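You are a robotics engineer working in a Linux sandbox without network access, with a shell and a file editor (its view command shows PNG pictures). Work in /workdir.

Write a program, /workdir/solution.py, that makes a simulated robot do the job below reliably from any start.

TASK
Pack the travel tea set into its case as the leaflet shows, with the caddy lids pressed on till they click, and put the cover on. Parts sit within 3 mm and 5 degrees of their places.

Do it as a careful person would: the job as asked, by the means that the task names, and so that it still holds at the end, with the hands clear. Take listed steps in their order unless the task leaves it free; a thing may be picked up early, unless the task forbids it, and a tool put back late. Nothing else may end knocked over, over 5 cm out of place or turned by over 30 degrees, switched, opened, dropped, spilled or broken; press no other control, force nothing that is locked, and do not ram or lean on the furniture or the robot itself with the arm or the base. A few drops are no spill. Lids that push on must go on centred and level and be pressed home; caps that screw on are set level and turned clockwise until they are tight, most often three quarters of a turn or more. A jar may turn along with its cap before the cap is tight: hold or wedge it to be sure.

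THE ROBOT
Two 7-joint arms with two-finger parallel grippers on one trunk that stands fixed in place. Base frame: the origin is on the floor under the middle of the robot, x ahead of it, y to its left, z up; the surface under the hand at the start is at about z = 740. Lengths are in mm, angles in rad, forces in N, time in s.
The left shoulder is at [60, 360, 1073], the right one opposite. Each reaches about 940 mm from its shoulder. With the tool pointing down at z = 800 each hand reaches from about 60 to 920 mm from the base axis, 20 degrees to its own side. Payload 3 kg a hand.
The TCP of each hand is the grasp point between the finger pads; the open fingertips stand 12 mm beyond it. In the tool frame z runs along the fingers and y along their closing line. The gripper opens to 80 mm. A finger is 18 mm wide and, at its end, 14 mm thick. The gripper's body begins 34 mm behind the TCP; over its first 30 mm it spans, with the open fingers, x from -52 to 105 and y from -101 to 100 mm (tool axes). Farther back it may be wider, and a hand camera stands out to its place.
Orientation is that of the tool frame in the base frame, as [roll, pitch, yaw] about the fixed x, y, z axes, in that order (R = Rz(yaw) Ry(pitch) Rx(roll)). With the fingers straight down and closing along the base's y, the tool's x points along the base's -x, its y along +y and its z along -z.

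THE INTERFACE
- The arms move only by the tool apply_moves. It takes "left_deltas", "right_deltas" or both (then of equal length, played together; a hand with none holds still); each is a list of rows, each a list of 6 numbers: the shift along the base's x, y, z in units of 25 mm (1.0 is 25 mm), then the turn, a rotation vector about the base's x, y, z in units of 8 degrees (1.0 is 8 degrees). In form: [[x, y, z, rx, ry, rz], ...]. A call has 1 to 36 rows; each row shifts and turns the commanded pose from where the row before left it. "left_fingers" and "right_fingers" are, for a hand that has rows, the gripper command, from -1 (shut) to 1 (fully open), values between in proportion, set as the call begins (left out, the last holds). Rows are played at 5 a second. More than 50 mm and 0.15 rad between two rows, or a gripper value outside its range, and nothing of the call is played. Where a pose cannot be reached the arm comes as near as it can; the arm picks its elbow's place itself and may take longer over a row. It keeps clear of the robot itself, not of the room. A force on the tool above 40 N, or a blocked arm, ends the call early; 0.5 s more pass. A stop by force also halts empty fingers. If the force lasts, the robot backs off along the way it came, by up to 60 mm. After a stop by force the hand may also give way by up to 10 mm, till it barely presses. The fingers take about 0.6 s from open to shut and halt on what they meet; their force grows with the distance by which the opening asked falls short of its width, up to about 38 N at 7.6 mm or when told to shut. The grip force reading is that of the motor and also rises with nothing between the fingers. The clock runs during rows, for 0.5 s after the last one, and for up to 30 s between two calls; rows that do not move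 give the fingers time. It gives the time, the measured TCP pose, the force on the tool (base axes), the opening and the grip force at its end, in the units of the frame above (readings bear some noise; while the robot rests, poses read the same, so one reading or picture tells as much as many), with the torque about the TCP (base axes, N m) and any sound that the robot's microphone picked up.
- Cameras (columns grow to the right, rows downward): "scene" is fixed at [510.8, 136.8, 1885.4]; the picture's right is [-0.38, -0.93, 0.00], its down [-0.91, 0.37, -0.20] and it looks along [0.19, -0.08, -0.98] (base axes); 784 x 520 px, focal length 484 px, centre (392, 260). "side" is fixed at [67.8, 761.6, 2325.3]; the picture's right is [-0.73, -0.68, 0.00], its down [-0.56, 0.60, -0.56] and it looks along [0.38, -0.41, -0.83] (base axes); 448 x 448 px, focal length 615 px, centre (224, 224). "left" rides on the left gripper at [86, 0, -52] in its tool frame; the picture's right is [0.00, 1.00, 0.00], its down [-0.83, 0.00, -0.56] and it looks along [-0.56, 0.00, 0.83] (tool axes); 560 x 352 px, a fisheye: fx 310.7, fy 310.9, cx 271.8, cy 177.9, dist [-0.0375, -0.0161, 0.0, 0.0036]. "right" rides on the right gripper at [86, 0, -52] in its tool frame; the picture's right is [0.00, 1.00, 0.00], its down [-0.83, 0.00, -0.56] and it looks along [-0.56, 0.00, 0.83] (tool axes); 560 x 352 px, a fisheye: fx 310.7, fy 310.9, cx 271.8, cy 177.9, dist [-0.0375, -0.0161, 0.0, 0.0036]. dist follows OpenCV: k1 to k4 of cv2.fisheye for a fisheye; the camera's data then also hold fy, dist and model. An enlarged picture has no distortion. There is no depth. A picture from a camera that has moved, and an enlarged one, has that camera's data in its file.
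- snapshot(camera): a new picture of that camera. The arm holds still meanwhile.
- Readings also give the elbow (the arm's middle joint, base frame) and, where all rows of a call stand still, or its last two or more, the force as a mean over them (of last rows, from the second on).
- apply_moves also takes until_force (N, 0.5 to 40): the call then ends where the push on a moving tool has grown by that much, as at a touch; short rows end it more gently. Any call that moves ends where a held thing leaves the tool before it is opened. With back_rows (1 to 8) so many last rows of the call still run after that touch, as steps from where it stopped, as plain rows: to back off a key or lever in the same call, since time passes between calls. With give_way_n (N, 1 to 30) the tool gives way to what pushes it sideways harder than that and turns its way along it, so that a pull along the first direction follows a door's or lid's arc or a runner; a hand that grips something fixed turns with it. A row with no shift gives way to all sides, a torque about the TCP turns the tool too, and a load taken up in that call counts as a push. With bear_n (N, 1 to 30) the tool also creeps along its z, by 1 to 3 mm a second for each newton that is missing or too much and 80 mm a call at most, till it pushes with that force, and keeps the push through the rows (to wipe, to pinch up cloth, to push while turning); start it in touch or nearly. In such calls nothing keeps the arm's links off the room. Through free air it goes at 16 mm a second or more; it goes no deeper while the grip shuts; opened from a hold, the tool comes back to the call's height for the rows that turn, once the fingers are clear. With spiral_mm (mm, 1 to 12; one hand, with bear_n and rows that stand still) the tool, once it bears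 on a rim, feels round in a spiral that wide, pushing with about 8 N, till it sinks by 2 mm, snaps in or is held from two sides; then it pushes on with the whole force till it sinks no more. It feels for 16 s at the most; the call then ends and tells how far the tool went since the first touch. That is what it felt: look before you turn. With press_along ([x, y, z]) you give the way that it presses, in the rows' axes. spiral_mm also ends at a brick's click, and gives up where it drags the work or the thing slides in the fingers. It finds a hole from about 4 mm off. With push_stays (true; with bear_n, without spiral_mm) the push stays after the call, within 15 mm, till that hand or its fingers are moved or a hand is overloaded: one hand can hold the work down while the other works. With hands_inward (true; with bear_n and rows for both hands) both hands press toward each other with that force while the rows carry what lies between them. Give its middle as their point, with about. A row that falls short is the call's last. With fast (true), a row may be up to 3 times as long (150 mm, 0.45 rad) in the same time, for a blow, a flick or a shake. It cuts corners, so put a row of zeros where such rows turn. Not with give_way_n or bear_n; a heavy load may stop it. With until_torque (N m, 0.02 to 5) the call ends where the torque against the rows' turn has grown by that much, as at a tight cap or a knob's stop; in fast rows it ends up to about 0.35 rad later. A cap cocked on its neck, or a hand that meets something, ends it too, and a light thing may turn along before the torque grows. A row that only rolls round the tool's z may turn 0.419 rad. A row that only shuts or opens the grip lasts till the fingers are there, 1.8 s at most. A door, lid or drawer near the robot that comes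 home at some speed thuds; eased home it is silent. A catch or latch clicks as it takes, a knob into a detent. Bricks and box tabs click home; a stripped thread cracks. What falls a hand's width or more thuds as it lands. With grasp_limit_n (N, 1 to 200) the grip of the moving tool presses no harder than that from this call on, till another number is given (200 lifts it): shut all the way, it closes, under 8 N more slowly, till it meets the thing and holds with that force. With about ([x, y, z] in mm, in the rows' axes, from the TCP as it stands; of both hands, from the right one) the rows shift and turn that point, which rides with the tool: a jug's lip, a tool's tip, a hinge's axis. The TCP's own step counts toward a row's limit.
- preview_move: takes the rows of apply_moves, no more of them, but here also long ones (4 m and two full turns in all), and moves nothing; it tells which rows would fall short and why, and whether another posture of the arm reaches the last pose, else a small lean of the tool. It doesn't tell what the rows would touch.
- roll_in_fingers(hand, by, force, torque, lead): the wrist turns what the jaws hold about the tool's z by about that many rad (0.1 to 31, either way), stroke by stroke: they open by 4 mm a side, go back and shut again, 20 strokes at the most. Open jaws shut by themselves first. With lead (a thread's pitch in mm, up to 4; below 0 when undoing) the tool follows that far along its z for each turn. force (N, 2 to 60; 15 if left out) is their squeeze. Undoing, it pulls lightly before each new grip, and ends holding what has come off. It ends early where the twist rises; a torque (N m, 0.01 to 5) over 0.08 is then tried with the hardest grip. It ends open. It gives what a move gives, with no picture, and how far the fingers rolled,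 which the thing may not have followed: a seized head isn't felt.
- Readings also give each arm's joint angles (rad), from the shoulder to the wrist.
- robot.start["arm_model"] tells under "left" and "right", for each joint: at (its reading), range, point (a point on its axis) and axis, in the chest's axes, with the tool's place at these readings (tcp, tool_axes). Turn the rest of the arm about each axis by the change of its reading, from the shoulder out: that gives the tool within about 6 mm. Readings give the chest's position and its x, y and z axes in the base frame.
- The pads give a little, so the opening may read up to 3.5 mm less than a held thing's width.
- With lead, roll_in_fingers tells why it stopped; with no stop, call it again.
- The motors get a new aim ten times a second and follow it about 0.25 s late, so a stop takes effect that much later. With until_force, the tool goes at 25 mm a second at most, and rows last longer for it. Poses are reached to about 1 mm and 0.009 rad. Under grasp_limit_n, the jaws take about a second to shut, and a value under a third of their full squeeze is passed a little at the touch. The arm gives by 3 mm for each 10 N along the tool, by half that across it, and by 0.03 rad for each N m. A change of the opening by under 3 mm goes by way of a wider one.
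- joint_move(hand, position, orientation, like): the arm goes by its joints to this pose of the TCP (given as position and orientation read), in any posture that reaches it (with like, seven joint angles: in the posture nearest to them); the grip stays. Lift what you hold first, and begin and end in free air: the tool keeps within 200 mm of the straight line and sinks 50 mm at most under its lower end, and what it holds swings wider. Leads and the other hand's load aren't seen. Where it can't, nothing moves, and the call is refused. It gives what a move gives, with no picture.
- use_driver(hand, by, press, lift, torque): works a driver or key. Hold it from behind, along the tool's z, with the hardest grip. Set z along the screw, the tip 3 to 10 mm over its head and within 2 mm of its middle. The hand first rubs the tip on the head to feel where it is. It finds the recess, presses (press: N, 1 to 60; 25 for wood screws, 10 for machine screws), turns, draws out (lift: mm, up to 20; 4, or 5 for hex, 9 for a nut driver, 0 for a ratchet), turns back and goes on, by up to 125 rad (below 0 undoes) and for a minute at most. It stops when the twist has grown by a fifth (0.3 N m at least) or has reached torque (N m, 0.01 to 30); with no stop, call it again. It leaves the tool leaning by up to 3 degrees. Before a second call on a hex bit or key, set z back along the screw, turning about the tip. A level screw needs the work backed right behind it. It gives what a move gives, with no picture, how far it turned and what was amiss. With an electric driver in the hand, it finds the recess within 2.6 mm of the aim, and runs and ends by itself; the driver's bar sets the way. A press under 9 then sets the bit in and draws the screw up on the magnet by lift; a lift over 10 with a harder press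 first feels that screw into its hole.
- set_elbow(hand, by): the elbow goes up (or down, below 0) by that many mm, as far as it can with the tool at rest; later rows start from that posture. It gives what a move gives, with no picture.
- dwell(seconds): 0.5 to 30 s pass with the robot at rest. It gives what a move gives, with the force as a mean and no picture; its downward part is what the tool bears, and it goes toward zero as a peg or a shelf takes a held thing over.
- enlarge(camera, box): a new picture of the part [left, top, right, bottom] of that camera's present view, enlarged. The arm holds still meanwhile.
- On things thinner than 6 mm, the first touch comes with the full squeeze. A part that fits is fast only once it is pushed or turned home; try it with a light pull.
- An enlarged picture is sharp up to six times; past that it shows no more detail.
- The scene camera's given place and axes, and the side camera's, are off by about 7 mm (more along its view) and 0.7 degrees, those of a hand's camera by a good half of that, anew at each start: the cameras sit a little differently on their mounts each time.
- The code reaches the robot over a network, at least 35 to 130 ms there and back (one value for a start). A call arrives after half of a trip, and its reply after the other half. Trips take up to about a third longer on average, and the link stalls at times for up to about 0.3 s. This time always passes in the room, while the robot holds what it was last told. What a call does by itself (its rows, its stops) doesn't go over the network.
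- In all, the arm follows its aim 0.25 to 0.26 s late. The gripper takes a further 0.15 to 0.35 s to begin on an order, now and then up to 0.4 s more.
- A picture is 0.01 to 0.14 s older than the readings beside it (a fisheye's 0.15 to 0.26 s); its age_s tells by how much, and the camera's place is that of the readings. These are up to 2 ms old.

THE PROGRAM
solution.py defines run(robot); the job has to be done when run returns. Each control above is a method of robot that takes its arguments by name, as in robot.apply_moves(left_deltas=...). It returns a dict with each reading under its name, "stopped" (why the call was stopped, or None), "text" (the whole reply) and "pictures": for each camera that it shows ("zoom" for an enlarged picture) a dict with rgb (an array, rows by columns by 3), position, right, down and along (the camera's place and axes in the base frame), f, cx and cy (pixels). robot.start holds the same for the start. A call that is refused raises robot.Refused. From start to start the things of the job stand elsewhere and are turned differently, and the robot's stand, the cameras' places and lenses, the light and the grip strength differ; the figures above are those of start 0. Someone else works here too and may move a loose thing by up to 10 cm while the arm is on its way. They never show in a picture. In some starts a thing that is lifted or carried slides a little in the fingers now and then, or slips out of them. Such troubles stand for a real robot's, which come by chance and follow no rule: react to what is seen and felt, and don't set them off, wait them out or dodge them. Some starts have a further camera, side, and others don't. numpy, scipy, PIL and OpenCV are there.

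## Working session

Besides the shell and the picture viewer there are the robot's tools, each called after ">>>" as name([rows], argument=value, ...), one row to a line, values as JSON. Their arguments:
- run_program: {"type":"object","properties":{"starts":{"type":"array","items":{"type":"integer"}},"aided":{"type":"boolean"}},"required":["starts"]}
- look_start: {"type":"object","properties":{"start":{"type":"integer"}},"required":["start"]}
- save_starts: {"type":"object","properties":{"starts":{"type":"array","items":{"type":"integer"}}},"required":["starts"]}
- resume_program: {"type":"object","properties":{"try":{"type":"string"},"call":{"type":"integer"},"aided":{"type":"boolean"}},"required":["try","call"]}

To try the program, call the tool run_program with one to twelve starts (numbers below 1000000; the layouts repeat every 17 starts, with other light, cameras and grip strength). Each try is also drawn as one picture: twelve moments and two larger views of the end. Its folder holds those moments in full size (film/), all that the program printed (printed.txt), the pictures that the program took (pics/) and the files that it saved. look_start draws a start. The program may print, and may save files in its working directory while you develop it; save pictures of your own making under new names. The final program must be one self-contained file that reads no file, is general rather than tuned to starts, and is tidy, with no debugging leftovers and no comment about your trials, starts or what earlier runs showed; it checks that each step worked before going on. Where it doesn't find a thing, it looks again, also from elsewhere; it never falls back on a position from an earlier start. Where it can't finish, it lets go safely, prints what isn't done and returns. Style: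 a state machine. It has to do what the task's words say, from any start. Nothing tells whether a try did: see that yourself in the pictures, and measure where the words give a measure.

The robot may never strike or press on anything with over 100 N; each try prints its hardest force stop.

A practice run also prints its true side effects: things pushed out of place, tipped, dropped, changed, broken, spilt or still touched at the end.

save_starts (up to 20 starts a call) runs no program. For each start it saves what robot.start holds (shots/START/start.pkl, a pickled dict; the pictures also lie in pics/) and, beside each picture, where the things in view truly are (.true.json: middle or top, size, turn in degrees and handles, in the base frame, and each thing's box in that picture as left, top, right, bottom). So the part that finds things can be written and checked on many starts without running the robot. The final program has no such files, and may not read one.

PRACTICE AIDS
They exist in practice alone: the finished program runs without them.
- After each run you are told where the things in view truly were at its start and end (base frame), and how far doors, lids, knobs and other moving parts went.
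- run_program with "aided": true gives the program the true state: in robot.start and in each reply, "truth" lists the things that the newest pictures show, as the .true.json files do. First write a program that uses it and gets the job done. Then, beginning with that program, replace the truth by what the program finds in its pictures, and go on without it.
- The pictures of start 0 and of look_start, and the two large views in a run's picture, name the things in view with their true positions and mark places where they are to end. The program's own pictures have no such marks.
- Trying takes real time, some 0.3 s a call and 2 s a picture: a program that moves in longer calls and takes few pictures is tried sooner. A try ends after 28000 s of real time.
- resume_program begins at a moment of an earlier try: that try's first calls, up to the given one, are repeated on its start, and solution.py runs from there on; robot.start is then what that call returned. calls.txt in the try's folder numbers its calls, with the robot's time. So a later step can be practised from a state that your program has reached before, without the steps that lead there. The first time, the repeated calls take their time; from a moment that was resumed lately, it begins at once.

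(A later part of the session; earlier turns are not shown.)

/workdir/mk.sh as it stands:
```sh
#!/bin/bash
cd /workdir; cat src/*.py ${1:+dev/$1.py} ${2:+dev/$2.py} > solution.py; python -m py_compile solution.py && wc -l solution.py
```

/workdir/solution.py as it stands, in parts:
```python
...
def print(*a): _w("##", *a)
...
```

>>> run_program(starts=[189,190,191,192])

```text
start 189: the program ran to its end; ended at 863 s after 433 calls; force stops 0; side effects: none; picture: runs/036_start189/film.png
truly, at the start (base frame, mm): tea case middle [770.0, -52.0, 758.0], turned -88.0 degrees; small teapot middle [939.0, -234.0, 765.0], turned -77.0 degrees; tall infuser middle [904.0, -394.0, 761.0], turned -112.0 degrees; small teapot lid middle [827.0, -248.0, 753.0], turned -79.0 degrees; tea pitcher middle [806.0, -341.0, 769.0], turned -95.0 degrees; shallow strainer middle [823.0, -443.0, 753.0], turned -78.0 degrees; tasting cup middle [640.0, 170.0, 756.0], turned -96.0 degrees; tasting cup middle [677.0, 242.0, 756.0], turned -93.0 degrees; tasting cup middle [675.0, 338.0, 756.0], turned -105.0 degrees; tasting cup middle [761.0, 174.0, 756.0], turned -80.0 degrees; tasting cup middle [765.0, 255.0, 756.0], turned -89.0 degrees; tasting cup middle [753.0, 327.0, 756.0], turned -93.0 degrees; red tea caddy middle [717.0, -264.0, 769.0], turned -105.0 degrees; blue tea caddy middle [717.0, -356.0, 769.0], turned -93.0 degrees; tea scoop middle [705.0, -460.0, 749.0], turned 23.0 degrees; case cover middle [912.0, 264.0, 799.0], turned -89.0 degrees
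truly, at the end (base frame, mm): tea case middle [770.0, -52.0, 758.0], turned -88.0 degrees; small teapot middle [818.0, 15.0, 783.0], turned -90.0 degrees; tall infuser middle [818.0, 14.0, 795.0], turned -81.0 degrees; small teapot lid middle [818.0, 13.0, 824.0], turned -77.0 degrees; tea pitcher middle [822.0, -85.0, 787.0], turned -87.0 degrees; shallow strainer middle [821.0, -85.0, 811.0], turned -53.0 degrees; tasting cup middle [712.0, 43.0, 774.0], turned -102.0 degrees; tasting cup middle [713.0, -22.0, 774.0], turned -113.0 degrees; tasting cup middle [714.0, -22.0, 783.0], turned -133.0 degrees; tasting cup middle [716.0, -87.0, 774.0], turned -177.0 degrees; tasting cup middle [716.0, -88.0, 783.0], turned -133.0 degrees; tasting cup middle [713.0, 44.0, 783.0], turned -114.0 degrees; red tea caddy middle [824.0, -154.0, 787.0], turned -96.0 degrees; blue tea caddy middle [723.0, -157.0, 787.0], turned -76.0 degrees; tea scoop middle [764.0, -23.0, 778.0], turned 92.0 degrees; case cover middle [770.0, -53.0, 825.0], turned -88.0 degrees

start 190: the program ran to its end; ended at 910 s after 451 calls; force stops 0; side effects: none; picture: runs/036_start190/film.png
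truly, at the start (base frame, mm): tea case middle [768.0, -65.0, 758.0], turned -96.0 degrees; small teapot middle [955.0, -315.0, 765.0], turned -55.0 degrees; tall infuser middle [913.0, -472.0, 761.0], turned -73.0 degrees; small teapot lid middle [847.0, -285.0, 753.0], turned -96.0 degrees; tea pitcher middle [809.0, -369.0, 769.0], turned -107.0 degrees; shallow strainer middle [833.0, -465.0, 753.0], turned -88.0 degrees; tasting cup middle [652.0, 139.0, 756.0], turned -110.0 degrees; tasting cup middle [659.0, 250.0, 756.0], turned -91.0 degrees; tasting cup middle [672.0, 333.0, 756.0], turned -104.0 degrees; tasting cup middle [743.0, 160.0, 756.0], turned -85.0 degrees; tasting cup middle [760.0, 237.0, 756.0], turned -87.0 degrees; tasting cup middle [756.0, 328.0, 756.0], turned -110.0 degrees; red tea caddy middle [733.0, -258.0, 769.0], turned -98.0 degrees; blue tea caddy middle [730.0, -345.0, 769.0], turned -90.0 degrees; tea scoop middle [657.0, -444.0, 749.0], turned 19.0 degrees; case cover middle [925.0, 250.0, 799.0], turned -90.0 degrees
truly, at the end (base frame, mm): tea case middle [768.0, -65.0, 758.0], turned -96.0 degrees; small teapot middle [825.0, -4.0, 783.0], turned -97.0 degrees; tall infuser middle [825.0, -3.0, 795.0], turned -41.0 degrees; small teapot lid middle [826.0, -3.0, 824.0], turned -95.0 degrees; tea pitcher middle [814.0, -103.0, 787.0], turned -95.0 degrees; shallow strainer middle [814.0, -104.0, 811.0], turned -64.0 degrees; tasting cup middle [722.0, 39.0, 774.0], turned -116.0 degrees; tasting cup middle [708.0, -92.0, 774.0], turned -119.0 degrees; tasting cup middle [715.0, -26.0, 783.0], turned -133.0 degrees; tasting cup middle [716.0, -26.0, 774.0], turned -99.0 degrees; tasting cup middle [709.0, -93.0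, 783.0], turned -117.0 degrees; tasting cup middle [722.0, 40.0, 783.0], turned -131.0 degrees; red tea caddy middle [807.0, -173.0, 787.0], turned -96.0 degrees; blue tea caddy middle [707.0, -162.0, 787.0], turned -74.0 degrees; tea scoop middle [766.0, -35.0, 778.0], turned 84.0 degrees; case cover middle [768.0, -65.0, 825.0], turned -96.0 degrees

start 191: the program ran to its end; ended at 929 s after 481 calls; force stops 0; side effects: none; picture: runs/036_start191/film.png
truly, at the start (base frame, mm): tea case middle [785.0, -56.0, 758.0], turned -86.0 degrees; small teapot middle [922.0, -284.0, 765.0], turned -73.0 degrees; tall infuser middle [911.0, -405.0, 761.0], turned -117.0 degrees; small teapot lid middle [721.0, -254.0, 753.0], turned -77.0 degrees; tea pitcher middle [797.0, -353.0, 769.0], turned -95.0 degrees; shallow strainer middle [817.0, -497.0, 753.0], turned -61.0 degrees; tasting cup middle [628.0, 98.0, 756.0], turned -93.0 degrees; tasting cup middle [687.0, 192.0, 756.0], turned -84.0 degrees; tasting cup middle [675.0, 303.0, 756.0], turned -86.0 degrees; tasting cup middle [767.0, 167.0, 756.0], turned -97.0 degrees; tasting cup middle [771.0, 262.0, 756.0], turned -86.0 degrees; tasting cup middle [753.0, 353.0, 756.0], turned -76.0 degrees; red tea caddy middle [638.0, -214.0, 769.0], turned -100.0 degrees; blue tea caddy middle [716.0, -367.0, 769.0], turned -95.0 degrees; tea scoop middle [694.0, -484.0, 749.0], turned -9.0 degrees; case cover middle [925.0, 250.0, 799.0], turned -90.0 degrees
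truly, at the end (base frame, mm): tea case middle [785.0, -56.0, 758.0], turned -86.0 degrees; small teapot middle [830.0, 14.0, 783.0], turned -86.0 degrees; tall infuser middle [830.0, 13.0, 795.0], turned -83.0 degrees; small teapot lid middle [830.0, 14.0, 824.0], turned -111.0 degrees; tea pitcher middle [836.0, -86.0, 787.0], turned -86.0 degrees; shallow strainer middle [836.0, -87.0, 811.0], turned -34.0 degrees; tasting cup middle [722.0, 37.0, 774.0], turned -96.0 degrees; tasting cup middle [726.0, -28.0, 774.0], turned -125.0 degrees; tasting cup middle [722.0, 38.0, 783.0], turned -105.0 degrees; tasting cup middle [731.0, -94.0, 774.0], turned -175.0 degrees; tasting cup middle [732.0, -94.0, 783.0], turned -120.0 degrees; tasting cup middle [725.0, -28.0, 783.0], turned -109.0 degrees; red tea caddy middle [842.0, -155.0, 787.0], turned -104.0 degrees; blue tea caddy middle [743.0, -162.0, 787.0], turned -76.0 degrees; tea scoop middle [777.0, -26.0, 778.0], turned -86.0 degrees; case cover middle [785.0, -57.0, 825.0], turned -86.0 degrees

start 192: the program ran to its end; ended at 1079 s after 519 calls; force stops 0; side effects: none; picture: runs/036_start192/film.png
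truly, at the start (base frame, mm): tea case middle [771.0, -59.0, 758.0], turned -82.0 degrees; small teapot middle [950.0, -256.0, 765.0], turned -72.0 degrees; tall infuser middle [945.0, -415.0, 761.0], turned -71.0 degrees; small teapot lid middle [796.0, -273.0, 753.0], turned -89.0 degrees; tea pitcher middle [833.0, -365.0, 769.0], turned -111.0 degrees; shallow strainer middle [819.0, -460.0, 753.0], turned -61.0 degrees; tasting cup middle [640.0, 171.0, 756.0], turned -98.0 degrees; tasting cup middle [701.0, 247.0, 756.0], turned -87.0 degrees; tasting cup middle [626.0, 365.0, 756.0], turned -83.0 degrees; tasting cup middle [748.0, 167.0, 756.0], turned -106.0 degrees; tasting cup middle [771.0, 246.0, 756.0], turned -90.0 degrees; tasting cup middle [740.0, 346.0, 756.0], turned -65.0 degrees; red tea caddy middle [710.0, -275.0, 769.0], turned -90.0 degrees; blue tea caddy middle [744.0, -362.0, 769.0], turned -106.0 degrees; tea scoop middle [680.0, -469.0, 749.0], turned -21.0 degrees; case cover middle [912.0, 259.0, 799.0], turned -89.0 degrees
truly, at the end (base frame, mm): tea case middle [771.0, -59.0, 758.0], turned -82.0 degrees; small teapot middle [812.0, 14.0, 783.0], turned -82.0 degrees; tall infuser middle [812.0, 13.0, 795.0], turned -29.0 degrees; small teapot lid middle [812.0, 14.0, 824.0], turned -88.0 degrees; tea pitcher middle [824.0, -85.0, 787.0], turned -82.0 degrees; shallow strainer middle [825.0, -86.0, 811.0], turned -38.0 degrees; tasting cup middle [702.0, 30.0, 774.0], turned -105.0 degrees; tasting cup middle [710.0, -34.0, 774.0], turned -177.0 degrees; tasting cup middle [720.0, -101.0, 783.0], turned -125.0 degrees; tasting cup middle [711.0, -35.0, 783.0], turned -127.0 degrees; tasting cup middle [720.0, -100.0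, 774.0], turned 165.0 degrees; tasting cup middle [702.0, 30.0, 783.0], turned -95.0 degrees; red tea caddy middle [835.0, -154.0, 787.0], turned -82.0 degrees; blue tea caddy middle [735.0, -167.0, 787.0], turned -91.0 degrees; tea scoop middle [762.0, -31.0, 778.0], turned 98.0 degrees; case cover middle [770.0, -59.0, 825.0], turned -82.0 degrees
```

```bash
cd /workdir; for s in 189 190 191 192; do echo == $s; grep -E "^##" runs/036_start$s/log.txt | grep -vE "^## (scoop|lower|upper|blue|red|lid|pitcher|teapot|strainer|infuser|cover).* $" | tr -d "'" | cut -c1-230; grep -h "inspect_" runs/036_start$s/log.txt | awk '{print $1,$4}' | sed 's/f[0-9]*_inspect_//' | sort -k2 | head -4 | tr '\n' ';'; echo; grep -c FOUND runs/036_start$s/log.txt; done
```

```text
== 189
## approach: the scoop is not where it was
## inspect True [scoop 0.43]
## held f022_carry_cup m0.86 [ 0.5 -2.3 -1.6] [ 0.4 -0.7 -0. ]
## inspect True [scoop 0.37, lower cup 0.21, lower cup 0.33, upper cup 0.43]
## inspect True [scoop 0.29, lower cup 0.32, upper cup 0.47, upper cup 0.29]
## inspect True [scoop 0.32, upper cup 0.47, upper cup 0.27, upper cup 0.22, lid of th 0.15, lid of th 0.73, pitcher 0.29]
## inspect True [scoop 0.28, upper cup 0.48, upper cup 0.24, upper cup 0.21, lid of th 0.21, lid of th 0.73, pitcher 0.31, teapot 0.29]
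## inspect True [scoop 0.36, upper cup 0.42, upper cup 0.32, upper cup 0.31, lid of th 0.12, lid of th 0.73, strainer 0.08, teapot li 0.62]
## The tea set is packed and the cover is on.
cup m0.58;cup m0.58;cup m0.62;cup m0.66;
1
== 190
## held f008_carry_cup m0.73 [ 0.   0.  -2.8] [-0.1 -0.  -0. ]
## inspect True [scoop 0.29, lower cup 0.41, lower cup 0.29]
## inspect True [scoop 0.33, lower cup 0.44, lower cup 0.26, lower cup 0.22]
## inspect True [scoop 0.30, upper cup 0.20, upper cup 0.46, upper cup 0.29, blue cadd 0.21, red caddy 0.30]
## inspect True [scoop 0.29, upper cup 0.14, upper cup 0.46, upper cup 0.29, red caddy 0.29, lid of th 0.05]
## inspect True [scoop 0.29, upper cup 0.23, upper cup 0.42, upper cup 0.30, lid of th 0.07, lid of th 0.36]
## inspect True [scoop 0.29, upper cup 0.23, upper cup 0.44, upper cup 0.29, lid of th 0.06, lid of th 0.38, pitcher 0.27]
## inspect True [scoop 0.28, upper cup 0.23, upper cup 0.44, upper cup 0.33, lid of th 0.08, lid of th 0.38, pitcher 0.30, teapot 0.32]
## inspect True [scoop 0.30, upper cup 0.48, upper cup 0.42, upper cup 0.29, lid of th 0.05, lid of th 0.34, strainer 0.08, teapot li 0.50]
## The tea set is packed and the cover is on.
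blue_caddy m0.70;cup m0.70;cup m0.71;teapot_lid m0.72;
0
== 191
## held f003_carry_scoop m0.85 [-0.1 -0.8 -2.2] [-3.5 -0.9 -0.1]
## spiral
## inspect True [scoop 0.49, lower cup 0.34]
## inspect True [scoop 0.46, lower cup 0.39, upper cup 0.26, upper cup 0.40]
## inspect True [scoop 0.51, upper cup 0.15, upper cup 0.45, upper cup 0.20, blue cadd 0.13]
## inspect True [scoop 0.51, upper cup 0.12, upper cup 0.44, upper cup 0.14, blue cadd 0.19, red caddy 0.13]
## approach: the caddy lid is not where it was
## inspect True [scoop 0.34, upper cup 0.19, upper cup 0.46, upper cup 0.20, lid of th 0.06, lid of th 0.21, pitcher 0.22]
## inspect True [scoop 0.31, upper cup 0.18, upper cup 0.49, upper cup 0.22, lid of th 0.05, lid of th 0.25, pitcher 0.22, teapot 0.18]
## held f125_carry_infuser m0.61 [ 4.2  2.5 -0.5] [-0.  0. -0.]
## inspect True [scoop 0.41, upper cup 0.14, upper cup 0.56, upper cup 0.17, lid of th 0.03, lid of th 0.22, strainer 0.80, infuser 0.67]
## inspect True [scoop 0.41, upper cup 0.15, upper cup 0.53, upper cup 0.18, lid of th 0.08, lid of th 0.22, strainer 0.79, teapot li 0.10]
## The tea set is packed and the cover is on.
cup m0.54;cup m0.56;cup m0.56;cup m0.56;
1
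== 192
## spiral
## inspect True [scoop 0.34]
## inspect True [scoop 0.21, lower cup 0.37, lower cup 0.52]
## inspect True [scoop 0.18, lower cup 0.52, lower cup 0.22, upper cup 0.16]
## carry: the left arm stopped in row 7 (left hand): the held thing left the tool; the commanded pose is now the measured one
## inspect True [scoop 0.42, lower cup 0.24, upper cup 0.10, upper cup 0.77]
## inspect False [scoop 0.39, lower cup 0.57, upper cup 0.17, upper cup 0.42, red caddy 0.14, lid of th 0.07]
## inspect True [scoop 0.38, upper cup 0.18, upper cup 0.10, upper cup 0.41, red caddy 0.13, lid of th 0.10]
## inspect True [scoop 0.25, upper cup 0.11, upper cup 0.10, upper cup 0.36, lid of th 0.20, lid of th 0.06, pitcher 0.40]
## inspect True [scoop 0.38, upper cup 0.19, upper cup 0.14, upper cup 0.44, lid of th 0.08, lid of th 0.06, pitcher 0.40, teapot 0.34]
## carry: the right arm stopped in row 12 (right hand): the held thing left the tool; the commanded pose is now the measured one
## inspect True [scoop 0.44, upper cup 0.18, upper cup 0.07, upper cup 0.41, lid of th 0.13, lid of th 0.06, teapot 0.34, strainer 0.25]
## held f148_carry_infuser m0.77 [ 3.3  1.8 -0.5] [-0.  0. -0.]
## inspect True [scoop 0.29, upper cup 0.12, upper cup 0.08, upper cup 0.38, lid of th 0.17, lid of th 0.08, strainer 0.21, teapot li 0.17]
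## The tea set is packed and the cover is on.
cup m0.64;caddy_lid m0.65;cup m0.65;cup m0.65;
2
```

```bash
cd /workdir && cp -r src src_036 && ./mk.sh && sed -n 1,130p solution.py; python -m pyflakes solution.py 2>&1 | head; grep -n -iE "open\(|pickle|truth|debug|trial[^s]* run|start [0-9]|TODO|import " solution.py; grep -n "print(" solution.py
```

```text
2330 solution.py
"""Packs the travel tea set into its case in the leaflet's order and puts the cover on.

Lengths are in mm and angles in rad. A pose is a 4 x 4 matrix in the base frame.
Every thing has a 3-D model that is fitted to the edges in the pictures.
"""
from dataclasses import dataclass
from enum import Enum, auto
from functools import cached_property
from itertools import islice

import cv2
import numpy as np
from scipy.optimize import least_squares, linear_sum_assignment
from scipy.spatial.transform import Rotation

DEG = np.pi / 180
UP = np.array([0.0, 0.0, 1.0])
UPSIDE_DOWN = np.diag([1.0, -1.0, -1.0])


# ---------------------------------------------------------------- poses

def rot(vector):
    return Rotation.from_rotvec(vector).as_matrix()


def rotvec(matrix):
    return Rotation.from_matrix(matrix).as_rotvec()


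def make_pose(position=(0, 0, 0), matrix=np.eye(3)):
    pose = np.eye(4)
    pose[:3, :3], pose[:3, 3] = matrix, position
    return pose


def upright(x, y, z, yaw=0.0):
    return make_pose((x, y, z), rot(UP * yaw))


def shifted(pose, shift):
    return make_pose(pose[:3, 3] + shift, pose[:3, :3])


def nudged(pose, step):
    """The pose shifted by step[:3] and turned about its own origin by step[3:] (base axes)."""
    return make_pose(pose[:3, 3] + step[:3], rot(step[3:]) @ pose[:3, :3])


def difference(pose, origin):
    """The step that nudges origin onto pose."""
    return np.r_[pose[:3, 3] - origin[:3, 3], rotvec(pose[:3, :3] @ origin[:3, :3].T)]


def inverse(pose):
    return np.linalg.inv(pose)


def carry(pose, points):
    return points @ pose[:3, :3].T + pose[:3, 3]


def norm(vectors):
    return np.linalg.norm(vectors, axis=-1)


def unit(vectors):
    return vectors / (norm(vectors)[..., None] + 1e-12)


def wrap(angle, period=2 * np.pi):
    return (angle + period / 2) % period - period / 2


def yaw_of(pose):
    return np.arctan2(pose[1, 0] - pose[0, 1], pose[0, 0] + pose[1, 1])


def lean_of(pose):
    return np.arccos(np.clip(pose[2, 2], -1, 1))


def heading(angle):
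    return np.stack([np.cos(angle), np.sin(angle), np.zeros_like(angle)], -1)


def along(corners, spacing):
    """Evenly spread points on a polyline, with their tangents."""
    corners = np.asarray(corners, float)
    points, tangents = [], []
    for a, b in zip(corners[:-1], corners[1:]):
        count = max(1, round(norm(b - a) / spacing))
        points.append(a + (np.arange(count)[:, None] + 0.5) / count * (b - a))
        tangents.append(np.tile(unit(b - a), (count, 1)))
    return np.vstack(points), np.vstack(tangents)


def joined(pairs):
    return tuple(np.vstack(column) for column in zip(*pairs))


def circle(x, y, z, radius, spacing):
    angle = np.linspace(0, 2 * np.pi, max(12, round(2 * np.pi * radius / spacing)), endpoint=False)
    return radius * heading(angle) + (x, y, z), heading(angle + np.pi / 2)


def rectangle(x0, x1, y0, y1, z, spacing):
    return along([(x0, y0, z), (x1, y0, z), (x1, y1, z), (x0, y1, z), (x0, y0, z)], spacing)


# ---------------------------------------------------------------- solids
# A solid gives its signed distance, points on its skin, and the edges seen from an eye point.

class Section:
    """A polygon with a table of its signed distances."""
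    CELL, MARGIN = 0.25, 6.0

    def __init__(self, corners):
        self.corners = np.array(corners, float)
        self.low = self.corners.min(0) - self.MARGIN
        self.high = self.corners.max(0) + self.MARGIN
        columns, rows = np.rint((self.high - self.low) / self.CELL).astype(int) + 1
        mask = np.zeros((rows, columns), np.uint8)
        cv2.fillPoly(mask, [np.rint((self.corners - self.low) / self.CELL).astype(np.int32)], 1)
        outside, inside = (cv2.distanceTransform(m, cv2.DIST_L2, 5) for m in (1 - mask, mask))
        self.table = (outside - np.maximum(inside - 1, 0)) * self.CELL

    def distance(self, a, b):
        ca, cb = np.clip(a, self.low[0], self.high[0]), np.clip(b, self.low[1], self.high[1])
        rows = np.rint((cb - self.low[1]) / self.CELL).astype(int)
python3.13: No module named pyflakes
6:from dataclasses import dataclass
7:from enum import Enum, auto
8:from functools import cached_property
9:from itertools import islice
11:import cv2
12:import numpy as np
13:from scipy.optimize import least_squares, linear_sum_assignment
14:from scipy.spatial.transform import Rotation
1639:                print(f"{state.name.lower()}: {trouble}")
1646:        print("Not done: " + ", ".join(left) if left else "The tea set is packed and the cover is on.")
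```

```bash
cd /workdir && python - <<'E'
import ast,re
src=open('solution.py').read(); t=ast.parse(src)
names=set()
for n in ast.walk(t):
    if isinstance(n,(ast.FunctionDef,ast.ClassDef)): names.add(n.name)
    if isinstance(n,ast.Name) and isinstance(n.ctx,ast.Store): names.add(n.id)
    if isinstance(n,ast.Attribute) and isinstance(n.ctx,ast.Store): names.add(n.attr)
    if isinstance(n,ast.alias): names.add(n.asname or n.name)
print([n for n in names if len(re.findall(r'\b'+re.escape(n)+r'\b',src,re.I))<2])
E
grep -n "#" solution.py | cut -c1-150
```

```text
[]
21:# ---------------------------------------------------------------- poses
111:# ---------------------------------------------------------------- solids
112:# A solid gives its signed distance, points on its skin, and the edges seen from an eye point.
274:# ---------------------------------------------------------------- the tea set
322:    period: float = 0.0     # the turn about z after which it looks the same; 0 for a round thing
323:    rims: tuple = ()        # (radius, height) of the circles that it shows from above
324:    width: float = 0.0      # between the pads
325:    grips: tuple = ()       # (height of the fingertips, offset of the pads from its axis, cost)
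326:    mouth: tuple = ()       # (radius, height) of the opening by which it can be drawn along the table
327:    spread: float = 5.0     # by how much the fingers open to leave it
328:    across: bool = False    # the pads must close along its y
330:    jolts: tuple = ()       # x, y, z and turn by which a fit may be off, since it took one edge for another
331:    hold: tuple = (0, 0, 0, 0)      # x, y, z and turn of the frame in which the grips are given
439:    match: float = 0.0      # the share of its edges that the last fit found
440:    edges_seen: int = 0     # how many points of its edges that fit had in view
474:# ---------------------------------------------------------------- pictures
516:    FAINT = 7.0     # an edge of this many grey levels counts half
609:# ---------------------------------------------------------------- fitting models to pictures
782:# ---------------------------------------------------------------- searching the table
786:        "blue": (-155, -80)}     # direction, in degrees, of (log red/green, log green/blue) seen from grey
933:# ---------------------------------------------------------------- things that have fallen
1033:# ---------------------------------------------------------------- the robot
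1036:CAMERA_PLACE = np.array([86.0, 0.0, -52.0])     # in the tool frame
1039:HIGH = 910.0        # at this height of the TCP the hand clears everything on the table
1041:ELBOW_UP = [0.0, 0.0, 0.0, 2.2, 0.0, 0.9, 0.0]      # joint angles
1293:# ---------------------------------------------------------------- planning grasps
1323:MARGINS = {1: 6.0, 2: 3.5, 3: 2.2, 5: 1.0, 8: 0.3, 12: 0.0}      # room beside the fingers, and its cost
1336:    TUG = auto()            # pinched, it slides along the table
1337:    HOOK = auto()           # it slides along the table with the fingers spread in its mouth
1338:    DRAG = auto()           # it slides under the fingertips that press on it
1339:    PUSH = auto()           # it slides or rolls ahead of the fingers
1383:    goal: np.ndarray        # the thing's pose at the end
1384:    grasp: np.ndarray       # the tool's pose in the thing's frame
1385:    opening: float          # of the fingers as they come down
1388:    pick: np.ndarray = None     # the tool's pose when it took hold
1389:    attempts: int = 0           # to seat the thing
1554:# ---------------------------------------------------------------- the job
1556:TABLE = 740.0       # about; it is measured by touch
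1559:LEAD = 0.5          # a thing that is lowered and let go ends about so much farther from the shoulder
1560:NESTING = 9.0       # a cup stands so much higher than the one that it sits in
1561:EASY_REACH, FULL_REACH = 855.0, 895.0     # from a shoulder, along the table
1562:PATIENCE = 16       # so many plans and troubles in a row, with nothing packed in between, end the job
1563:TIME_LIMIT = 3000.0     # s
1572:    place: tuple            # x, y and z in the case's frame
1573:    host: "Slot" = None     # the slot whose thing it rests on
1574:    play: float = 0.0       # how far off its host's middle it may be set
1575:    thing: Thing = None     # what has been packed there
1576:    corrections: int = 0    # how often it was set anew
1648:    # ---- what is where
1765:    # ---- plans
1908:    # ---- moves and looks
2051:    # ---- the states
```

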